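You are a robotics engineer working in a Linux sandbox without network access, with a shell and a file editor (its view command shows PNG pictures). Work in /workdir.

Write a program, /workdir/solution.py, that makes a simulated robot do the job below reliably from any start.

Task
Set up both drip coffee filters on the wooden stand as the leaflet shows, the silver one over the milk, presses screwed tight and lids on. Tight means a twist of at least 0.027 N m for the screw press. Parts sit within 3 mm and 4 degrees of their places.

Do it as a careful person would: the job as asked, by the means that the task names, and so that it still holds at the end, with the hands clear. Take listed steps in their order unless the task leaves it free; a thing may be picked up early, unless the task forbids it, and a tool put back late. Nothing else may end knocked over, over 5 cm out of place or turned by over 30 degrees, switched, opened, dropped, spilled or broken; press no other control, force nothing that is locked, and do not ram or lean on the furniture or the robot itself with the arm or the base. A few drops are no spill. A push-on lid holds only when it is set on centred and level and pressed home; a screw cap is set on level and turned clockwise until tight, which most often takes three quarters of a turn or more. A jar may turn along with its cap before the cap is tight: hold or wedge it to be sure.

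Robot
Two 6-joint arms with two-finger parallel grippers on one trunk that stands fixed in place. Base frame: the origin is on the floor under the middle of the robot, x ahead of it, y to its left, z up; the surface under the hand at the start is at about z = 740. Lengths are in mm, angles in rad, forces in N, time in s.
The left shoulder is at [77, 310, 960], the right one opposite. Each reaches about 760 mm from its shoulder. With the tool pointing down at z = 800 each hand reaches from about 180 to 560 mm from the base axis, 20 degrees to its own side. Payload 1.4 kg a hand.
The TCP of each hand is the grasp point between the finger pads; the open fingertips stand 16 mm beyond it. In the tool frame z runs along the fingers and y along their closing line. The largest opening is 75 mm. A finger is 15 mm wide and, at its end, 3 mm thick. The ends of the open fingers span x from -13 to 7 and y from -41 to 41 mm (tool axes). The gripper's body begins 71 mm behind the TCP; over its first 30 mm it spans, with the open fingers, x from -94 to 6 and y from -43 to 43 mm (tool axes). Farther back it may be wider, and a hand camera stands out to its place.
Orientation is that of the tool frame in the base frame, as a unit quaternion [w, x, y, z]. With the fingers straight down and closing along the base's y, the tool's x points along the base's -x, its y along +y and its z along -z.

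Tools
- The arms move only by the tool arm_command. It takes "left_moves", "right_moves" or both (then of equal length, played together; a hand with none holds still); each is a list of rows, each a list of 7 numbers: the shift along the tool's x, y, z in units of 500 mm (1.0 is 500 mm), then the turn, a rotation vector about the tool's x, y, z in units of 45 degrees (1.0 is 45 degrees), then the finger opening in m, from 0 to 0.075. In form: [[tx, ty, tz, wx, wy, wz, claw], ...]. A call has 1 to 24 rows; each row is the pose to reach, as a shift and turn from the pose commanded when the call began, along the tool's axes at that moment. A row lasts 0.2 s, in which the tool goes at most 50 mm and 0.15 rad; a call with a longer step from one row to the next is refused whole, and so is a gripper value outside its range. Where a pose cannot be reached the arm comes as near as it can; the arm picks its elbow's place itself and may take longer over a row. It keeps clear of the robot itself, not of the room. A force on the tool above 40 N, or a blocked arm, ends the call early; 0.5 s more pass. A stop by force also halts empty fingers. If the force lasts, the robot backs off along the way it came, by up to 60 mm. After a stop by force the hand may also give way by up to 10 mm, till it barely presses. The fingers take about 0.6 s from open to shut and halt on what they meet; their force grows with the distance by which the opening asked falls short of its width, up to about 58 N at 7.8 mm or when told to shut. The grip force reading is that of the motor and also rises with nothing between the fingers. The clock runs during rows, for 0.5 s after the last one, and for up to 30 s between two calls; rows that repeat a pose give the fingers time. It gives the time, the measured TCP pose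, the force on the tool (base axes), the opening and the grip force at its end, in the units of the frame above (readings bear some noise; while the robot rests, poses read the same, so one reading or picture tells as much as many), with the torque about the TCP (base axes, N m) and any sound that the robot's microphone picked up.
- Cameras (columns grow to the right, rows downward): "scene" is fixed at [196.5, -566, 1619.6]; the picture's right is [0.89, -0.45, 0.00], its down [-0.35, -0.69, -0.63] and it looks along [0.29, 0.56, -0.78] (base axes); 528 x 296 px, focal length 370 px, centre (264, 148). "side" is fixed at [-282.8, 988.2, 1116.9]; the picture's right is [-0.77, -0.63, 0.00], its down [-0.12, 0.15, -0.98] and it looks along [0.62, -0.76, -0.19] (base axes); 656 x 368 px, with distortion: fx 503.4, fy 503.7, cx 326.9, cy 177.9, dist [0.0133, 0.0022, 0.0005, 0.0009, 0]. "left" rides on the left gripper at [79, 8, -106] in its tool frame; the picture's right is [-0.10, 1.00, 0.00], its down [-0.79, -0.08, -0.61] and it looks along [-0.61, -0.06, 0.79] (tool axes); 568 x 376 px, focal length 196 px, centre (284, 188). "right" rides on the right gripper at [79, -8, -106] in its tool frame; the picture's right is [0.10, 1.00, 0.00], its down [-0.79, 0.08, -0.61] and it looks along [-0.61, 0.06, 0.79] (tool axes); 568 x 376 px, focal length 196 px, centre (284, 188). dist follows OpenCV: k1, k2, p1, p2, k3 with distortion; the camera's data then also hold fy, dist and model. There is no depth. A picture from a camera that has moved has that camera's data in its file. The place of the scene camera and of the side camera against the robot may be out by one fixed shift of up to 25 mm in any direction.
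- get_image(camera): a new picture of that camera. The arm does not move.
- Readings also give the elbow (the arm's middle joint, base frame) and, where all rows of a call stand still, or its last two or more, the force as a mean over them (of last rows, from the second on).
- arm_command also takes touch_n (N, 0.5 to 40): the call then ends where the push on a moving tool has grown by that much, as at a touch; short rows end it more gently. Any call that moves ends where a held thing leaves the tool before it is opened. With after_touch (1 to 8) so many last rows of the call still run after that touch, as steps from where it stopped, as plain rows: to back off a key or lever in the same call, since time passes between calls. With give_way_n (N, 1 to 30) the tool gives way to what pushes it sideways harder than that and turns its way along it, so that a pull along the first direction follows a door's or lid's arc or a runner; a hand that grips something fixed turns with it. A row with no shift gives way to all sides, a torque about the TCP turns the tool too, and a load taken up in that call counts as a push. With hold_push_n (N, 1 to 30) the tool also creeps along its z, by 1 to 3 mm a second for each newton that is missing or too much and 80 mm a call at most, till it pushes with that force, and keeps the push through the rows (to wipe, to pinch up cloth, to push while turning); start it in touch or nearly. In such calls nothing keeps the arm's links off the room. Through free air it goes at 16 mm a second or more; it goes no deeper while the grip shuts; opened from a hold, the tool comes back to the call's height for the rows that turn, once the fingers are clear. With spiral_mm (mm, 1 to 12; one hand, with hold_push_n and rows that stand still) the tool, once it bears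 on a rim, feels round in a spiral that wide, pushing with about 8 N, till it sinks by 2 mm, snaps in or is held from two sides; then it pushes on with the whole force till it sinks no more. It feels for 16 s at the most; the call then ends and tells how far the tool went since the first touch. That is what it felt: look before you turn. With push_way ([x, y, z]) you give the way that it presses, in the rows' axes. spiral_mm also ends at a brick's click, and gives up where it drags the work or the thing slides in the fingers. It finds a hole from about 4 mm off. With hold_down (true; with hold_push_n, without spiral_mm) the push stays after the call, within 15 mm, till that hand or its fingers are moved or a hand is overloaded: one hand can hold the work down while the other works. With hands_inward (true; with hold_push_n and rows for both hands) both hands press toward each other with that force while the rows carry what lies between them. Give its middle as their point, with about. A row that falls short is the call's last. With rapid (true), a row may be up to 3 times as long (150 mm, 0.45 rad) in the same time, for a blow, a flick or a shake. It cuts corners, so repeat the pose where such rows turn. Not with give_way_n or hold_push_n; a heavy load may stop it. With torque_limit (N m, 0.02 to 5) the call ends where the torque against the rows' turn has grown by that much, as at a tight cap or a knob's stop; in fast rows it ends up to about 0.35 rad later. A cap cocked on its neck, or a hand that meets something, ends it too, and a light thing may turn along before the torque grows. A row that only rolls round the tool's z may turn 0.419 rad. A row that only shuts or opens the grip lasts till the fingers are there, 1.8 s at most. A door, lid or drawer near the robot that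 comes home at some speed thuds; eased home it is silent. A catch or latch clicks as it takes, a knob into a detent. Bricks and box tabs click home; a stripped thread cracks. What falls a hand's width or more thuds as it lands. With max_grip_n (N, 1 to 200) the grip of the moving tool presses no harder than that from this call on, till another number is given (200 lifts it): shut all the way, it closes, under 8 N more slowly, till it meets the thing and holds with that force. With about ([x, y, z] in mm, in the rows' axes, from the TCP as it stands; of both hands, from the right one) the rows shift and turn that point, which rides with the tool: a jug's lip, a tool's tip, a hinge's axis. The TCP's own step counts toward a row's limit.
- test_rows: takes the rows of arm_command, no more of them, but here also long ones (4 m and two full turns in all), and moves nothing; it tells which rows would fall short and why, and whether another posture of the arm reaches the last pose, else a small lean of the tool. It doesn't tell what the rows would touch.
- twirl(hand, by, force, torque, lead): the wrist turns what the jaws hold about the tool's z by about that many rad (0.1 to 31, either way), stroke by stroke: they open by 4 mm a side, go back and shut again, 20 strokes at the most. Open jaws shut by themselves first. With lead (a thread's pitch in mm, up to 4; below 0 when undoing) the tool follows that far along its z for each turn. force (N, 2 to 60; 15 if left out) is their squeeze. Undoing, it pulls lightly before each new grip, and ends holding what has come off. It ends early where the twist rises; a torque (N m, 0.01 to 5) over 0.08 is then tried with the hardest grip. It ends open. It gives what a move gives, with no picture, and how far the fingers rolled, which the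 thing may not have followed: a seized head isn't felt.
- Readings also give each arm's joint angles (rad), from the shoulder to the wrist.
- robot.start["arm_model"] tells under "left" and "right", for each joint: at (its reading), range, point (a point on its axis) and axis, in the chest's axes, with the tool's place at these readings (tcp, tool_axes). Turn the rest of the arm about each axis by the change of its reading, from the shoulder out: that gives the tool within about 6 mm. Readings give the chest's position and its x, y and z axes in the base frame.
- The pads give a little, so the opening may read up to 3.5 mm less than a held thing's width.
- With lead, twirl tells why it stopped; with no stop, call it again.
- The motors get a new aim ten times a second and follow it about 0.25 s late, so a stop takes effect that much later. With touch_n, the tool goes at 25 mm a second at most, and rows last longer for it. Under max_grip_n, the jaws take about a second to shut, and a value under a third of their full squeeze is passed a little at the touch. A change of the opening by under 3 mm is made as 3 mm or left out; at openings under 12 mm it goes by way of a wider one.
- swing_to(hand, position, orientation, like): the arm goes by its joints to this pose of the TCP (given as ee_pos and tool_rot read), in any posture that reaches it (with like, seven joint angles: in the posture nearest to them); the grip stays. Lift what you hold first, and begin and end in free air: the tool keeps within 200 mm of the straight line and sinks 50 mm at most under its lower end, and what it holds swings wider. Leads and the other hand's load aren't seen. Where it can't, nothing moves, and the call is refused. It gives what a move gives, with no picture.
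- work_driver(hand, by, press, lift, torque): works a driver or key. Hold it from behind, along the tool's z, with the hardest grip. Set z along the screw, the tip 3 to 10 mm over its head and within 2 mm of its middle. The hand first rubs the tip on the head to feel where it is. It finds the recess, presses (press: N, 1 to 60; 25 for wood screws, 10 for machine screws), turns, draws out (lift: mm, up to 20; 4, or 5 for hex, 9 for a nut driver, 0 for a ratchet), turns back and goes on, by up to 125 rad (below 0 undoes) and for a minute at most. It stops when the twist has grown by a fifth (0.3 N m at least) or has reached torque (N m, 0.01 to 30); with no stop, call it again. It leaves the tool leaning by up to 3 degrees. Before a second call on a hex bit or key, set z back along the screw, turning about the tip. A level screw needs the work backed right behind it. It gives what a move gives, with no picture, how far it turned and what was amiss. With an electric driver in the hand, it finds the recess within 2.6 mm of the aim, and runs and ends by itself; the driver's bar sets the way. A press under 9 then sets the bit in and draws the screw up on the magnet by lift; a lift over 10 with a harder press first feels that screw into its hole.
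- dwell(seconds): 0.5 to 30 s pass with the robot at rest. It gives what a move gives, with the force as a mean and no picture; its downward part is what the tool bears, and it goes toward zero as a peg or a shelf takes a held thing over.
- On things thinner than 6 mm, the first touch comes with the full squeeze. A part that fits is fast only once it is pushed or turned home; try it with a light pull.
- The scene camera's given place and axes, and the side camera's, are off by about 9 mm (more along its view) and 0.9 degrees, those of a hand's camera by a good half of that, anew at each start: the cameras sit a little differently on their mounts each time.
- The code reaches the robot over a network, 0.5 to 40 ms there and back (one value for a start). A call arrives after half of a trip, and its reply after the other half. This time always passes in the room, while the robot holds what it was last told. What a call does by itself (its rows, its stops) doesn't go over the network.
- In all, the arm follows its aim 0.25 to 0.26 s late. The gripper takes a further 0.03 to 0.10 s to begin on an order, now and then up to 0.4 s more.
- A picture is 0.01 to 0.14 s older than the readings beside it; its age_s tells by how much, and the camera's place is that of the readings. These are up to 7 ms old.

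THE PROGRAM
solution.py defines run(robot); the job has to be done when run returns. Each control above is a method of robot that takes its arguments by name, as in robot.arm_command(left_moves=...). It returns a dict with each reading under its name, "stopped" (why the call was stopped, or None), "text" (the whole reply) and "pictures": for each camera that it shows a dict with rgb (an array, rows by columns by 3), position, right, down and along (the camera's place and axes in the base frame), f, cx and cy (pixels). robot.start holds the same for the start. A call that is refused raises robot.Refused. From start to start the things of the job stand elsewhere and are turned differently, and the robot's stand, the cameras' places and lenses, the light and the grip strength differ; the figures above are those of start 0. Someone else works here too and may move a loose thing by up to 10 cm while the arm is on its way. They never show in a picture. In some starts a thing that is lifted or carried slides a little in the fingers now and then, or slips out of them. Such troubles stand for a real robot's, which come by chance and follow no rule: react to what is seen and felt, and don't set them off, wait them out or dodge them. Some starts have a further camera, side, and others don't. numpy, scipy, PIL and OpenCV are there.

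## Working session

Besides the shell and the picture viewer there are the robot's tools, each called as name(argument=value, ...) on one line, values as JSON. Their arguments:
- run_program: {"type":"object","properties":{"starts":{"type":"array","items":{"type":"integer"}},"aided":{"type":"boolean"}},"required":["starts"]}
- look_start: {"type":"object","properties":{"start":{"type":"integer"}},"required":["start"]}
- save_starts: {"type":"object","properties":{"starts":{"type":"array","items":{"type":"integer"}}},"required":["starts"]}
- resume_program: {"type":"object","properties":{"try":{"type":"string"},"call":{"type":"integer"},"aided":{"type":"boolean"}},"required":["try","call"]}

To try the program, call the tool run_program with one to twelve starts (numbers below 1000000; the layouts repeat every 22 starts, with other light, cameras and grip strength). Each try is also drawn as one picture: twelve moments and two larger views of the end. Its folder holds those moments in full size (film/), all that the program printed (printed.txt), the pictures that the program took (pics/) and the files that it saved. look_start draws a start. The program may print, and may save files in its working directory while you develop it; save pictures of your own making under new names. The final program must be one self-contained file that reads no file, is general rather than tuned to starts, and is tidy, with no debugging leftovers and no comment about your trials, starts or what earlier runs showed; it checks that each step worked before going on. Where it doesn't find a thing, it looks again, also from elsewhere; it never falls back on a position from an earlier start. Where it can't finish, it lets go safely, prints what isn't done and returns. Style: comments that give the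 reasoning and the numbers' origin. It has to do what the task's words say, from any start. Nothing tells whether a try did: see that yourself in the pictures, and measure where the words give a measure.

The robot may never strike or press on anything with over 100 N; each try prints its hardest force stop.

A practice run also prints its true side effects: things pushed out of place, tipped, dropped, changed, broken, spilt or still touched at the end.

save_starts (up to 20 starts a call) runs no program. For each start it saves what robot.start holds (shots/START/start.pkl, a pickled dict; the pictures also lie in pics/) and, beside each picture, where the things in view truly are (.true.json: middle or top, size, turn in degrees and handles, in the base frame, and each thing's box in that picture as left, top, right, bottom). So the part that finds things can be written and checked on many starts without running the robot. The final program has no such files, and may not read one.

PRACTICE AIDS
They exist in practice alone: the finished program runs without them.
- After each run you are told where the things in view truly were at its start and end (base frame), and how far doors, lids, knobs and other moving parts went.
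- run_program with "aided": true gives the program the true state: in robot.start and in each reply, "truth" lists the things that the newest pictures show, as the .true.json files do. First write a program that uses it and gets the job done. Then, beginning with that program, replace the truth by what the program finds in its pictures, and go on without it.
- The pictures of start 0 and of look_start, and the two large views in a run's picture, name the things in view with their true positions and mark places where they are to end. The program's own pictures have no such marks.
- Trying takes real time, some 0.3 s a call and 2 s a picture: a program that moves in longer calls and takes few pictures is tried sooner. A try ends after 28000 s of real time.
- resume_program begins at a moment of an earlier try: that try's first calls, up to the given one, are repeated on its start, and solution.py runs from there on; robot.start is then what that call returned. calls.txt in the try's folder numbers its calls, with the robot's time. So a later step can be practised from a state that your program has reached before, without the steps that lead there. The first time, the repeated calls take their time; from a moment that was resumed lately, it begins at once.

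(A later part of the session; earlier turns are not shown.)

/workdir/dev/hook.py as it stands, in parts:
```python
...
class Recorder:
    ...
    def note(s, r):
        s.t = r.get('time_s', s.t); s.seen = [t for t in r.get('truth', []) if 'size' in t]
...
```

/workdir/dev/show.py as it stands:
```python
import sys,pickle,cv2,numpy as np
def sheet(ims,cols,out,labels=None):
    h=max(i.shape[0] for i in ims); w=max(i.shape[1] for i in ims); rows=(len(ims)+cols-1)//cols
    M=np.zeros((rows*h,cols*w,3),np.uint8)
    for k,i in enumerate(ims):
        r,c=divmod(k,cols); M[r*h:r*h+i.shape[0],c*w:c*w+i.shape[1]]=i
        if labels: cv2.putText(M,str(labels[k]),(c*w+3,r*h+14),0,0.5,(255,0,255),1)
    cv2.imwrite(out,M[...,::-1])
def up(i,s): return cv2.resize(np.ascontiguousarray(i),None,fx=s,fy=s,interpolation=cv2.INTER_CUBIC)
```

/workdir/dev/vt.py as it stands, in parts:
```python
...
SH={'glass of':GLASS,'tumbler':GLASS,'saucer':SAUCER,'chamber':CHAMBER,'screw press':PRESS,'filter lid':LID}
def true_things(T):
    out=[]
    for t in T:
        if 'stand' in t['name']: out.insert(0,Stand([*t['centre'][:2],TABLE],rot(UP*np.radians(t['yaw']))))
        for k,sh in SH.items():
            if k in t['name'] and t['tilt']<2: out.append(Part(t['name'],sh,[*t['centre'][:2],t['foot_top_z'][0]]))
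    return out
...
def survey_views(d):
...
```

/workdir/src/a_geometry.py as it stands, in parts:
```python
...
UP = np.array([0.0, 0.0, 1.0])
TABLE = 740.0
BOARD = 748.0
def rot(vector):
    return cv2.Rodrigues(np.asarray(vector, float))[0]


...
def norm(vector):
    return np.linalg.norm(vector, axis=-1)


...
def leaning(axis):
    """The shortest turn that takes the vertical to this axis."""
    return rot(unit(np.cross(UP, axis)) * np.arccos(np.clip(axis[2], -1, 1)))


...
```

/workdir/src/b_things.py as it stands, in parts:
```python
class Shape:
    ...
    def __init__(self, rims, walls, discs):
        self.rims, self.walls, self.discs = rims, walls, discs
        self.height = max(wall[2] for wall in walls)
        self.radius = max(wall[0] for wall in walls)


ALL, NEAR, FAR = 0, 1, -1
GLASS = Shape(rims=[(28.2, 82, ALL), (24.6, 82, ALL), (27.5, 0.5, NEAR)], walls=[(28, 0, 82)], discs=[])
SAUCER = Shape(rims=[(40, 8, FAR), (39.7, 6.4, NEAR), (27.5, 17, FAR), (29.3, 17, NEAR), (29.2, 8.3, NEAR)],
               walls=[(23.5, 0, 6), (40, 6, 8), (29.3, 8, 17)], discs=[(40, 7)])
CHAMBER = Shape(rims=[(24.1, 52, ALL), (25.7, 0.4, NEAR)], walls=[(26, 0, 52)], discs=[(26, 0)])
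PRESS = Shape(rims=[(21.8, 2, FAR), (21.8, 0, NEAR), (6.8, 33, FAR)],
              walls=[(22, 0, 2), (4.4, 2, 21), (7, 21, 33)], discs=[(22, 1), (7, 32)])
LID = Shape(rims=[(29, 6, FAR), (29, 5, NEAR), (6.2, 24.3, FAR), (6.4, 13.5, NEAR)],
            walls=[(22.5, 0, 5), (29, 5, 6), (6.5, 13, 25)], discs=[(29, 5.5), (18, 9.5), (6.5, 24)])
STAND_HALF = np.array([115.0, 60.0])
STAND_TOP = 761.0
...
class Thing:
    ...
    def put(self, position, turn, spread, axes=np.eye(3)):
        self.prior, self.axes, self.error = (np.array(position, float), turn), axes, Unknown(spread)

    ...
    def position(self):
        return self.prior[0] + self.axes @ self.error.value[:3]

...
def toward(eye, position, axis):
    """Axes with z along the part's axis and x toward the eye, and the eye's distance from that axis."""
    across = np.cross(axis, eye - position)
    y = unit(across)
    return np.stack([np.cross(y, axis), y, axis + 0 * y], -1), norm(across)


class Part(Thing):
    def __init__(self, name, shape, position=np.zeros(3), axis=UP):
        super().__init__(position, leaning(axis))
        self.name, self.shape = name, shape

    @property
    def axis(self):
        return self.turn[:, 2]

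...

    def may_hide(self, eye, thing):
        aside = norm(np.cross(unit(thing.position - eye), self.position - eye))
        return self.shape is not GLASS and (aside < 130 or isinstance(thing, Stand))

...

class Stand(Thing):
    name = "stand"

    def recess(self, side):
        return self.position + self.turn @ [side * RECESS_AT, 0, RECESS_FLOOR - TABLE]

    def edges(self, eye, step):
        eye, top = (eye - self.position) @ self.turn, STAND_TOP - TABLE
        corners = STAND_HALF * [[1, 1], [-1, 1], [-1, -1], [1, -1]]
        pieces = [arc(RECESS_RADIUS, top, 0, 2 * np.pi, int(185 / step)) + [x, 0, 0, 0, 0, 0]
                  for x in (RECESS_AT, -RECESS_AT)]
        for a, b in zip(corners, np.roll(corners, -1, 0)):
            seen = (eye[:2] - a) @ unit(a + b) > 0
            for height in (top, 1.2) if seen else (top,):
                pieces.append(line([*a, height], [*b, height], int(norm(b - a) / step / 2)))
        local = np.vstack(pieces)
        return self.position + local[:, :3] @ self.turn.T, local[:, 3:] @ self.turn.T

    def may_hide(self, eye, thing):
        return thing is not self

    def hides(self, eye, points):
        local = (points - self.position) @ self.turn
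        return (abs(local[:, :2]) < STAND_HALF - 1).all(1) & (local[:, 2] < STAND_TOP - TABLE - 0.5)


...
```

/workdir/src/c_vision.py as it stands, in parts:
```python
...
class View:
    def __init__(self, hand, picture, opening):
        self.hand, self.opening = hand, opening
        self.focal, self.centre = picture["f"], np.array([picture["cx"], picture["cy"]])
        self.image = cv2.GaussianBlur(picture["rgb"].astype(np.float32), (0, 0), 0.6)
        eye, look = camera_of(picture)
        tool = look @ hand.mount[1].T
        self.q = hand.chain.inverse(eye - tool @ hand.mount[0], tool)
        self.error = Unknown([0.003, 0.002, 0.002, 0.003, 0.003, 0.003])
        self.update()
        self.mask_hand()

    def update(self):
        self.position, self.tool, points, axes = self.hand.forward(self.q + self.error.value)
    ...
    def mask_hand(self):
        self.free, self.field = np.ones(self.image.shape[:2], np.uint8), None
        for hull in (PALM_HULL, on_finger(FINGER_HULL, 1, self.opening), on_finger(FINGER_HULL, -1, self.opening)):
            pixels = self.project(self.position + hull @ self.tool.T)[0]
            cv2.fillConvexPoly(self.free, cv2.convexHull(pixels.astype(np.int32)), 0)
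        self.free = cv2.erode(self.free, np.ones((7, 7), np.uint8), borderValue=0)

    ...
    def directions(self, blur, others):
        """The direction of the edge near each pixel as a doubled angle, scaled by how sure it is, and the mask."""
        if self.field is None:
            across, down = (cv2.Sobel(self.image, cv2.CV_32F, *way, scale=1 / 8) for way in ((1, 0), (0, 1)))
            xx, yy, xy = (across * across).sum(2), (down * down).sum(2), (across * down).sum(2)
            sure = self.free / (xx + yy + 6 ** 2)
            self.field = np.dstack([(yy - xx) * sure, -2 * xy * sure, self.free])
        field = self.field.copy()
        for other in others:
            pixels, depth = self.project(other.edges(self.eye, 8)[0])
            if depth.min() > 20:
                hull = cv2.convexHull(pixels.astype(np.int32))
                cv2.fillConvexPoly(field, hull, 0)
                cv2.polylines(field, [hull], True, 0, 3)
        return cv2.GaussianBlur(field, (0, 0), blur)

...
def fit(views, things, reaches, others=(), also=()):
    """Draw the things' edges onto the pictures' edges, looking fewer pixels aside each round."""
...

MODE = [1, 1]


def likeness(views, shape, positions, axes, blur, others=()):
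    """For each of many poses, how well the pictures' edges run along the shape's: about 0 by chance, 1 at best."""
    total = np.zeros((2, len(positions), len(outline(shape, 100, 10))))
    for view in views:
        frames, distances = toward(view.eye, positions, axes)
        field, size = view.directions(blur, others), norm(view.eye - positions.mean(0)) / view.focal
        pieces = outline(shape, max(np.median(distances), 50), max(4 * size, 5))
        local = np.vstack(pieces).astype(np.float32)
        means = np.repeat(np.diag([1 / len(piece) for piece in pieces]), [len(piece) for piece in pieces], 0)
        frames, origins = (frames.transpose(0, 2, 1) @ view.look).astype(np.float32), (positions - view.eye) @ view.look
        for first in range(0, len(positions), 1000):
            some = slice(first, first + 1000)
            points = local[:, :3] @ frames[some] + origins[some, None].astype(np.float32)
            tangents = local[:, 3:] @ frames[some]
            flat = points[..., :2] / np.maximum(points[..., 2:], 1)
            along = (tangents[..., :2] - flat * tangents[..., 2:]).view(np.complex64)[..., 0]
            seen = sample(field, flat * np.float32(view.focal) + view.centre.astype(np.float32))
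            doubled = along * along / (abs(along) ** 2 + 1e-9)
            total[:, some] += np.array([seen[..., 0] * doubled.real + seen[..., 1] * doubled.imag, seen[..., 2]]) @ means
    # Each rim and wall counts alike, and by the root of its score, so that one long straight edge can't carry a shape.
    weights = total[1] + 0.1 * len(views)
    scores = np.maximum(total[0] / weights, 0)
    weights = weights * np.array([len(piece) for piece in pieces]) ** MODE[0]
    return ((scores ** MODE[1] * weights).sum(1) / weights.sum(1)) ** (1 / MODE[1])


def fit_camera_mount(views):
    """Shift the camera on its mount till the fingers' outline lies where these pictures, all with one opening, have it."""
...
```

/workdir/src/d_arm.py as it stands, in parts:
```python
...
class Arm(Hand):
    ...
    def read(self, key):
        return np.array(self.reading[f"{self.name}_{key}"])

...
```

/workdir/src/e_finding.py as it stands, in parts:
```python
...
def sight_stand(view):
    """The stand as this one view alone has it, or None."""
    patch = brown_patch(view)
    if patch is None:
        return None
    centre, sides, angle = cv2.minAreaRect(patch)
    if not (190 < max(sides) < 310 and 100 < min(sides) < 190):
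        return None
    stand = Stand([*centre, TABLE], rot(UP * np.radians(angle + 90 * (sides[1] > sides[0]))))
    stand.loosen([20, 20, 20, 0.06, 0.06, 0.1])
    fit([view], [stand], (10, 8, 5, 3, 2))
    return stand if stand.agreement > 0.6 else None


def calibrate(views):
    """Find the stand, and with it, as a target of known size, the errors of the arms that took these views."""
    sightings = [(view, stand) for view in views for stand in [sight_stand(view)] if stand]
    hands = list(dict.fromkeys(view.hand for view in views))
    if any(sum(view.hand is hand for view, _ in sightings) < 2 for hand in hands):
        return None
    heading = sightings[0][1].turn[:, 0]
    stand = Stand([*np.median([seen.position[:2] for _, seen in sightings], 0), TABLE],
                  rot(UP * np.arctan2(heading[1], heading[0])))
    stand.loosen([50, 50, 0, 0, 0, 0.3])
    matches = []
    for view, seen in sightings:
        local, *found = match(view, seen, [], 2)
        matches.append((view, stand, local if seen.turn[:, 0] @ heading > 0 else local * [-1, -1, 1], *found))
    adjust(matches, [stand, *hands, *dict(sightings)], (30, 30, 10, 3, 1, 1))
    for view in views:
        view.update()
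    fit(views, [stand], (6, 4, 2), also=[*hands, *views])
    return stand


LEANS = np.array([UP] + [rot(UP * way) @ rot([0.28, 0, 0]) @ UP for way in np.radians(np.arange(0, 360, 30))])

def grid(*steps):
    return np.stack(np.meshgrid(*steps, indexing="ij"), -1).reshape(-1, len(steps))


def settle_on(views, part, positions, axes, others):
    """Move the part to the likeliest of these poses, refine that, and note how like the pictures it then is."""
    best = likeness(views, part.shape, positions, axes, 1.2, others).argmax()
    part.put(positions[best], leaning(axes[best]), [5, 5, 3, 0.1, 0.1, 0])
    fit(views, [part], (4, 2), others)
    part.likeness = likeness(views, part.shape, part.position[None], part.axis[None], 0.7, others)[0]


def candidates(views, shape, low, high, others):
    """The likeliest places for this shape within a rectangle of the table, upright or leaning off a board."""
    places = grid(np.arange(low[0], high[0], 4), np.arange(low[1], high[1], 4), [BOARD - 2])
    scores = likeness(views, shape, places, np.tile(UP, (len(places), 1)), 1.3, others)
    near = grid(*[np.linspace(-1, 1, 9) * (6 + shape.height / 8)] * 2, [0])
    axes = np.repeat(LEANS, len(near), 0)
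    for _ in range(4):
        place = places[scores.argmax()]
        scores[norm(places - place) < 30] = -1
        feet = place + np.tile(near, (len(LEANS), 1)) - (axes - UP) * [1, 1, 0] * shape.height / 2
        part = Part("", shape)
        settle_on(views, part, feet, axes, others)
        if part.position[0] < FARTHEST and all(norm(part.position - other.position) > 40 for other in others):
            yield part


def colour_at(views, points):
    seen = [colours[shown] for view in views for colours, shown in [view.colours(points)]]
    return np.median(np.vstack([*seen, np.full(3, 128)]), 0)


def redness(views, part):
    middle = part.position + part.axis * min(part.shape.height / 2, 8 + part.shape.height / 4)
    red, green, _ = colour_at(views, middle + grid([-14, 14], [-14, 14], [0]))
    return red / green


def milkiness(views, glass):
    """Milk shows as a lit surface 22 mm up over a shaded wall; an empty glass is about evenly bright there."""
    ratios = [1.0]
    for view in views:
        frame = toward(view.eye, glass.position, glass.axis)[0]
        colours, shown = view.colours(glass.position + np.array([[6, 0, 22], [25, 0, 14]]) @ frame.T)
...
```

run_program(starts=[0])

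```text
start 0: the program ran to its end; ended at 18 s after 8 calls; force stops 0; side effects: none; picture: runs/017_start0/film.png
truly, at the start (base frame, mm): wooden coffee stand middle [475.0, -27.0, 750.0], turned 171.0 degrees; glass of condensed milk middle [628.0, 272.0, 789.0], turned -165.0 degrees; silver filter saucer middle [542.0, -183.0, 756.0], turned 147.0 degrees; silver filter chamber middle [620.0, 400.0, 774.0], turned 61.0 degrees; silver filter lid middle [460.0, 390.0, 760.0], turned -117.0 degrees; empty coffee tumbler middle [649.0, -217.0, 789.0], turned -23.0 degrees; red filter saucer middle [490.0, 215.0, 756.0], turned -79.0 degrees; red filter chamber middle [571.0, -356.0, 774.0], turned 41.0 degrees; red filter lid middle [475.0, -347.0, 760.0], turned -55.0 degrees; screw press middle [666.0, 190.0, 764.0], turned -105.0 degrees; screw press middle [668.0, -314.0, 764.0], turned -29.0 degrees; coffee glass board middle [552.0, 293.0, 744.0], turned -79.0 degrees; blue washing trug middle [585.0, -567.0, 782.0], turned 180.0 degrees; yellow t-shirt middle [594.0, -570.0, 777.0], its own corners (two of the hem, then the upper outer ends) [[590.0, -491.0, 746.0], [598.0, -563.0, 746.0], [496.0, -619.0, 746.0], [671.0, -516.0, 746.0]], the middle of its top edge [571.0, -654.0, 750.0], 21% lying open; drip filter board middle [572.0, -312.0, 744.0], turned -90.0 degrees
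truly, at the end (base frame, mm): wooden coffee stand middle [475.0, -27.0, 750.0], turned 171.0 degrees; glass of condensed milk middle [628.0, 272.0, 789.0], turned -165.0 degrees; silver filter saucer middle [542.0, -183.0, 756.0], turned 147.0 degrees; silver filter chamber middle [620.0, 400.0, 774.0], turned 61.0 degrees; silver filter lid middle [460.0, 390.0, 760.0], turned -117.0 degrees; empty coffee tumbler middle [649.0, -217.0, 789.0], turned -23.0 degrees; red filter saucer middle [490.0, 215.0, 756.0], turned -79.0 degrees; red filter chamber middle [571.0, -356.0, 774.0], turned 41.0 degrees; red filter lid middle [475.0, -347.0, 760.0], turned -55.0 degrees; screw press middle [666.0, 190.0, 764.0], turned -105.0 degrees; screw press middle [668.0, -314.0, 764.0], turned -29.0 degrees; coffee glass board middle [552.0, 293.0, 744.0], turned -79.0 degrees; drip filter board middle [572.0, -312.0, 744.0], turned -90.0 degrees; drip coffee leaflet middle [818.0, 166.0, 873.0], turned -90.0 degrees; red lacquer tray middle [437.0, 140.0, 510.0], turned -90.0 degrees; green cane press frame middle [437.0, 362.0, 595.0], turned -90.0 degrees
```

```bash
cd /workdir; cat >> src/b_things.py <<'E'


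def grid(*steps):
    return np.stack(np.meshgrid(*steps, indexing="ij"), -1).reshape(-1, len(steps))


def hand_balls(opening):
    """The hand as balls in the tool frame, one row of x, y, z and radius each."""
    finger = [[x, y, z, 0] for z in (16, 8, 0, -8, -16, -26, -36, -47, -58)
              for x in np.linspace(7, np.interp(z, [-58, 16], [-60, -8]), 3)
              for y in (opening / 2, opening / 2 + np.interp(z, [-58, -13, 16], [26, 7.5, 3]))]
    rack = grid([-2, -30, -58], [0, 25, opening / 2 + 22], [-70, -90], [11])
    half = np.vstack([finger, rack])
    body = grid([-44], [0], [-115, -150, -190, -230], [48])
    camera = [[30, 0, -125, 16], [55, 0, -125, 16], [86, 0, -116, 27]]
    return np.vstack([half, half * [1, -1, 1, 1], body, camera])
E
python - <<'E'
s=open('/workdir/src/e_finding.py').read()
s=s.replace('''def grid(*steps):
    return np.stack(np.meshgrid(*steps, indexing="ij"), -1).reshape(-1, len(steps))


''','')
open('/workdir/src/e_finding.py','w').write(s)
E
cat > dev/t9.py <<'E'
exec(open('/workdir/dev/vt.py').read())
ims=[]
for image,eye,look,(P,R) in pickle.load(open('/workdir/runs/017_start0/hand.pkl','rb')):
    im=up(((image.clip(0,255)/255.)**0.55*255).astype(np.uint8),2); B=hand_balls(75); L=(P+B[:,:3]@R.T-eye)@look
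    for l,r in zip(L,B[:,3]): cv2.circle(im,tuple(((l[:2]/l[2]*195.5+[284,188])*2).astype(int).tolist()),int(r*391/l[2])+1,(0,255,0),1)
    ims.append(im[:560,200:900][::-1,::-1])
sheet(ims,3,'/workdir/pics/a.png')
E
python dev/t9.py
```

```text
(no output)
```

View /workdir/pics/a.png

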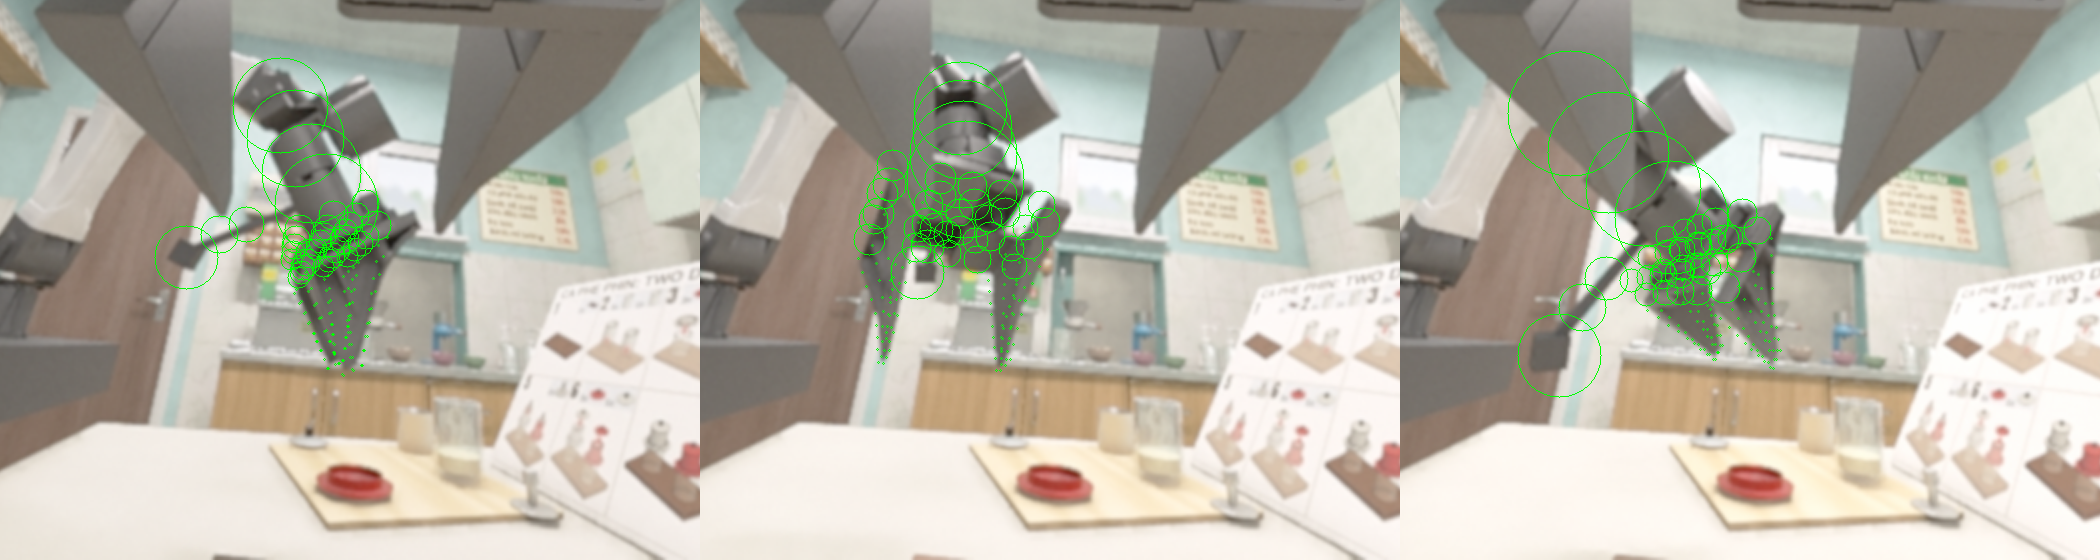

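```bash
cd /workdir; python - <<'E'
s=open('/workdir/src/c_vision.py').read()
s=s.replace("MODE = [1, 1]\n\n\n","")
s=s.replace('''    weights = weights * np.array([len(piece) for piece in pieces]) ** MODE[0]
    return ((scores ** MODE[1] * weights).sum(1) / weights.sum(1)) ** (1 / MODE[1])
''','''    weights *= np.sqrt([len(piece) for piece in pieces])
    return (np.sqrt(scores) * weights).sum(1) / weights.sum(1)
''')
s=s.replace('''        self.update()
        self.mask_hand()

    def update''','''        self.others = []
        self.update()
        self.mask_hand()

    def update''')
s=s.replace("    for other in others:\n        if keep.any() and","    for other in [*others, *view.others]:\n        if keep.any() and")
open('/workdir/src/c_vision.py','w').write(s)

s=open('/workdir/src/b_things.py').read()
s=s.replace('''    def may_hide(self, eye, thing):
        aside =''','''    def distance(self, points):
        local = (points - self.position) @ self.turn
        out, up = norm(local[..., :2]), local[..., 2]
        return np.min([beyond(out - radius, np.maximum(low - up, up - high)) for radius, low, high in self.shape.solids], 0)

    def may_hide(self, eye, thing):
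        aside =''')
s=s.replace('''class Stand(Thing):
    name = "stand"
''','''class Box(Thing):
    def __init__(self, centre, yaw, half, top):
        super().__init__([*centre, TABLE], rot(UP * yaw))
        self.half, self.top = np.array(half), top

    def distance(self, points):
        outside = abs((points - self.position) @ self.turn)[..., :2] - self.half
        return beyond(beyond(outside[..., 0], outside[..., 1]), points[..., 2] - self.top)


class Stand(Box):
    name = "stand"

    def __init__(self, centre, yaw):
        super().__init__(centre, yaw, STAND_HALF, STAND_TOP)
''')
s=s.replace('''class Part(Thing):''','''def beyond(a, b):
    """The distance from a square corner, from the distances outside of its two faces; below 0 inside."""
    return np.hypot(np.maximum(a, 0), np.maximum(b, 0)) + np.minimum(np.maximum(a, b), 0)


class Part(Thing):''')
s=s.replace('''        self.radius = max(wall[0] for wall in walls)
''','''        self.radius = max(wall[0] for wall in walls)
        self.solids = walls
''')
s=s.replace("grid([-2, -30, -58], [0, 25, opening / 2 + 22], [-70, -90], [11])","grid([-3, -30, -56, -83], [0, 25, opening / 2 + 22], [-72, -92], [11])")
s=s.replace("[[30, 0, -125, 16], [55, 0, -125, 16], [86, 0, -116, 27]]","[[30, 0, -125, 12], [55, 0, -122, 12], [85, 5, -113, 19], [85, -5, -113, 19]]")
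open('/workdir/src/b_things.py','w').write(s)

s=open('/workdir/src/e_finding.py').read()
s=s.replace("Stand([*centre, TABLE], rot(UP * np.radians(angle + 90 * (sides[1] > sides[0]))))","Stand(centre, np.radians(angle + 90 * (sides[1] > sides[0])))")
s=s.replace('''Stand([*np.median([seen.position[:2] for _, seen in sightings], 0), TABLE],
                  rot(UP * np.arctan2(heading[1], heading[0])))''','''Stand(np.median([seen.position[:2] for _, seen in sightings], 0), np.arctan2(heading[1], heading[0]))''')
s=s[:s.index('def settle_on')]+'''def settle_on(views, part, positions, axes, others):
    """Move the part to the likeliest of these poses and refine that. Gives how sure that find is, 0 to 1."""
    best = likeness(views, part.shape, positions, axes, 1.2, others).argmax()
    part.put(positions[best], leaning(axes[best]), [5, 5, 3, 0.1, 0.1, 0])
    fit(views, [part], (4, 2), others)
    return part.agreement * likeness(views, part.shape, part.position[None], part.axis[None], 0.7, others)[0]


def candidates(views, shape, known, clutter):
    """The likeliest places for this shape on the views' side of the table, upright or leaning off a board."""
    hand = views[0].hand
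    places = grid(np.arange(280, 740, 4), hand.side * np.arange(-40, 560, 4), [BOARD - 2])
    places = places[norm((places - hand.chain.points[0])[:, :2]) < REACH]
    for thing in known + clutter:
        places = places[thing.distance(places + 10 * UP) > 12]
    scores = likeness(views, shape, places, np.tile(UP, (len(places), 1)), 1.3, known)
    near = grid(*[np.linspace(-1, 1, 9) * (6 + shape.height / 8)] * 2, [0])
    axes = np.repeat(LEANS, len(near), 0)
    for _ in range(5):
        place = places[scores.argmax()]
        scores[norm(places - place) < 30] = -1
        feet = place + np.tile(near, (len(LEANS), 1)) - (axes - UP) * [1, 1, 0] * shape.height / 2
        part = Part("", shape)
        sureness = settle_on(views, part, feet, axes, known)
        middle = part.position + part.axis * shape.height / 2
        if norm((middle - hand.chain.points[0])[:2]) < REACH and all(t.distance(middle) > 12 for t in known + clutter):
            yield sureness, part, silverness(views, part)


REACH = 690.0


def colours_at(views, points):
    """Per view and point the colour, or NaN where the view doesn't show the point."""
    return np.array([np.where(shown[:, None], colours, np.nan) for colours, shown in (v.colours(points) for v in views)])


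def silverness(views, part):
    """Above 0 for what belongs to the silver filter. The presses are alike, so the left one does."""
    if part.shape is PRESS:
        return part.position[1]
    ratios = []
    for view in views:
        frame = toward(view.eye, part.position, part.axis)[0]
        spots = [[6, 0, 22], [25, 0, 14]] if part.shape is GLASS else [[10, y, part.shape.height / 3] for y in (-12, 12)]
        (first, second), shown = view.colours(part.position + np.array(spots) @ frame.T)
        if shown.all() and part.shape is GLASS:
            # Milk is a lit surface 22 mm up over a shaded wall (1.5 times as bright); an empty glass is nearly even.
            ratios.append(first.sum() / second.sum() / 1.33)
        elif shown.all():
            # Red paint gives 3 times as much red as green, steel about as much.
            ratios.append(1.8 * (first[1] + second[1]) / (first[0] + second[0]))
    return np.median(ratios) - 1 if ratios else 0.0


def find_trug(views):
    """The blue trug as two boxes, its rim and the washing heaped in it, or none."""
    cells = grid(np.arange(250, 850, 4), np.arange(-850, 850, 4), [TRUG_RIM - 4])
    shown, blue = np.zeros(len(cells)), np.zeros(len(cells))
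    for view in views:
        colours, seen = view.colours(cells)
        shown += seen
        blue += seen & (colours[:, 2] > 1.25 * colours[:, 0]) & (colours[:, 1] > colours[:, 0])
    points = cells[(shown >= 3) & (blue >= 0.85 * shown), :2].astype(np.float32)
    if len(points) < 200:
        return []
    points = points[norm(points - np.median(points, 0)) < 260]
    centre, sides, angle = cv2.minAreaRect(points)
    return [Box(centre, np.radians(angle), np.array(sides) / 2 + 2 - inset, top)
            for inset, top in ((0, TRUG_RIM), (25, TRUG_RIM + 35))]


TRUG_RIM = 826.0


def find_parts(views, missing, known, clutter):
    """Search for these parts. What is found is blanked out for the rest. Gives those that weren't found."""
    known, lost = list(known), []
    for shape in (SAUCER, LID, CHAMBER, PRESS, GLASS):
        wanted = [part for part in missing if part.shape is shape]
        if not wanted:
            continue
        pool = [entry for hand in {view.hand for view in views}
                for entry in candidates([view for view in views if view.hand is hand], shape, known, clutter)]
        finds = []
        for sureness, seen, silver in sorted(pool, key=lambda entry: -entry[0]):
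            if sureness > 0.2 and all(norm(seen.position - other.position) > 40 for _, other in finds):
                finds.append((silver, seen))
        note("pool", KINDS[shape], sorted([round(float(e[0]), 2) for e in pool])[::-1][:4], [round(float(f[0]), 2) for f in finds[:2]])
        finds = sorted(finds[:len(wanted)], key=lambda find: -find[0])
        if len(finds) < len(wanted):
            lost += wanted
            continue
        for part, (_, seen) in zip(wanted, finds):
            part.put(seen.position, seen.turn, [5, 5, 3, 0.1, 0.1, 0])
            known.append(part)
    return lost


KINDS = {GLASS: "glass", SAUCER: "saucer", CHAMBER: "chamber", PRESS: "press", LID: "lid"}
'''
s=s.replace('''def colours_at(views, points):
    """Per view and point the colour, or NaN where the view doesn't show the point."""
    return np.array([np.where(shown[:, None], colours, np.nan) for colours, shown in (v.colours(points) for v in views)])


''','')
open('/workdir/src/e_finding.py','w').write(s)
s=open('/workdir/dev/vt.py').read()
s=s.replace("Stand([*t['centre'][:2],TABLE],rot(UP*np.radians(t['yaw'])))","Stand(t['centre'][:2],np.radians(t['yaw']))")
s+="NOTES=[]\ndef note(*a): NOTES.append(a)\n"
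open('/workdir/dev/vt.py','w').write(s)
E
cat > dev/t8.py <<'E'
exec(open('/workdir/dev/vt.py').read())
N={GLASS:'G',SAUCER:'S',CHAMBER:'C',PRESS:'P',LID:'L'}
for d in sys.argv[1:]:
    H,V,T=survey_views(d); t0=time.time(); NOTES.clear()
    for v in V: fit_camera_mount(v)
    W=V[0]+V[1]; S=calibrate(W); K=find_trug(W)
    P=[Part(c,sh) for sh in N for c in 'sr']; lost=find_parts(W,P,[S],K); t1=time.time()
    fit(W,[S]+P,(3,2),also=H+W)
    t=[t for t in T if 'stand' in t['name']][0]; off=S.position[:2]-t['centre'][:2]
    TP=[(sh,np.array(t['centre'][:2])+off,t['tilt'],'silver' in t['name'] or 'milk' in t['name']) for t in T for k,sh in SH.items() if k in t['name']]; o=''
    for p in P:
        sh=p.shape; c=(p.position+p.axis*sh.height/2)[:2]; near=min(TP,key=lambda t:norm(t[1]-c)); e=norm(near[1]-c)
        o+=' '+('%d'%e if e<12 and near[0] is sh and abs(p.lean-near[2])<3 and (sh is PRESS or near[3]==(p.name=='s')) else 'BAD')
    tr=[t for t in T if 'trug' in t['name']]
    print(d[-2:],o,' '.join('%s%d/%d%s'%(n[1][0],n[2][1]*100,n[2][2]*100,n[3] if n[1]=='glass' else '') for n in NOTES),K and 'trug %.0f'%(K[0].distance(np.array([585+off[0],tr[0]['centre'][1]+off[1]+117.5,820]))),K and K[0].half,'%.0f'%(t1-t0))
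E
python dev/t8.py 016_start{0..10}
```

```text
t0  3 1 1 2 3 2 2 2 4 2 s64/25 l68/20 c62/35 p49/19 g42/14[0.2, -0.16] trug -6 [136. 166.] 11
t1  5 2 1 1 2 1 3 1 1 1 s56/28 l68/20 c59/34 p53/21 g40/17[-0.16, 0.29] trug -6 [126. 162.] 11
t2  BAD BAD 1 2 3 BAD 1 3 3 3 s66/32 l67/27 c35/31 p56/26 g13/10[-0.15] trug -6 [161.6 142.6] 11
t3  4 3 2 3 4 4 4 3 4 3 s61/31 l64/27 c53/27 p53/16 g36/32[-0.18, 0.16] trug -6 [130. 168.] 10
t4  1 2 2 2 3 3 3 3 3 2 s66/27 l70/26 c60/35 p54/23 g44/36[0.29, -0.17] trug -6 [162.2 140. ] 11
t5  0 2 1 1 2 2 1 3 2 3 s63/30 l68/22 c59/30 p53/21 g41/17[-0.11, 0.19] trug -6 [138. 156.] 11
t6  2 1 1 1 2 2 2 2 3 2 s63/24 l63/23 c56/35 p55/17 g33/9[-0.18, 0.18] trug -6 [126. 158.] 12
t7  2 2 2 2 1 3 2 2 2 4 s65/28 l66/27 c68/30 p48/20 g41/11[-0.18, 0.18] trug -6 [165.3 141.9] 10
t8  2 1 0 1 2 2 3 1 3 1 s67/26 l68/25 c67/30 p55/16 g42/18[-0.07, 0.27] trug -6 [130. 164.] 11
t9  4 2 2 2 3 3 3 3 2 2 s66/25 l71/19 c66/34 p59/18 g46/15[-0.21, 0.18] trug -6 [140. 160.] 11
10  BAD BAD 2 4 BAD BAD 2 2 3 2 s63/28 l71/28 c32/31 p56/27 g17/16[-0.14] trug -6 [164. 158.] 11
```

```bash
cd /workdir; cat > dev/t9.py <<'E'
exec(open('/workdir/dev/vt.py').read())
ims=[]
for s in (2,10,1,5):
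    H,V,T=survey_views(f'016_start{s}')
    for v in V: fit_camera_mount(v)
    W=V[0]+V[1]; S=calibrate(W); t=[t for t in T if 'stand' in t['name']][0]; off=S.position[:2]-t['centre'][:2]; tr=[t for t in T if 'trug' in t['name']][0]
    cells=grid(np.arange(350,800,1),np.arange(-800,-330,1),[822]); shown=np.zeros(len(cells)); blue=shown.copy()
    for v in W:
        c,seen=v.colours(cells); shown+=seen; blue+=seen&(c[:,2]>1.25*c[:,0])&(c[:,1]>c[:,0])
    im=np.dstack([shown*15,blue/np.maximum(shown,1)*255,(blue>=.85*shown)*(shown>=3)*255]).reshape(450,470,3).astype(np.uint8).copy()
    c=np.array(tr['centre'][:2])+off-[350,-800]; h=np.array(tr['size'][:2])/2
    cv2.rectangle(im,tuple((c-h)[::-1].astype(int).tolist()),tuple((c+h)[::-1].astype(int).tolist()),(255,0,0),1); ims.append(im)
print(tr['size'])
sheet(ims,4,'/workdir/pics/a.png')
E
python dev/t9.py
```

```text
[300.0, 235.0, 85.0]
```

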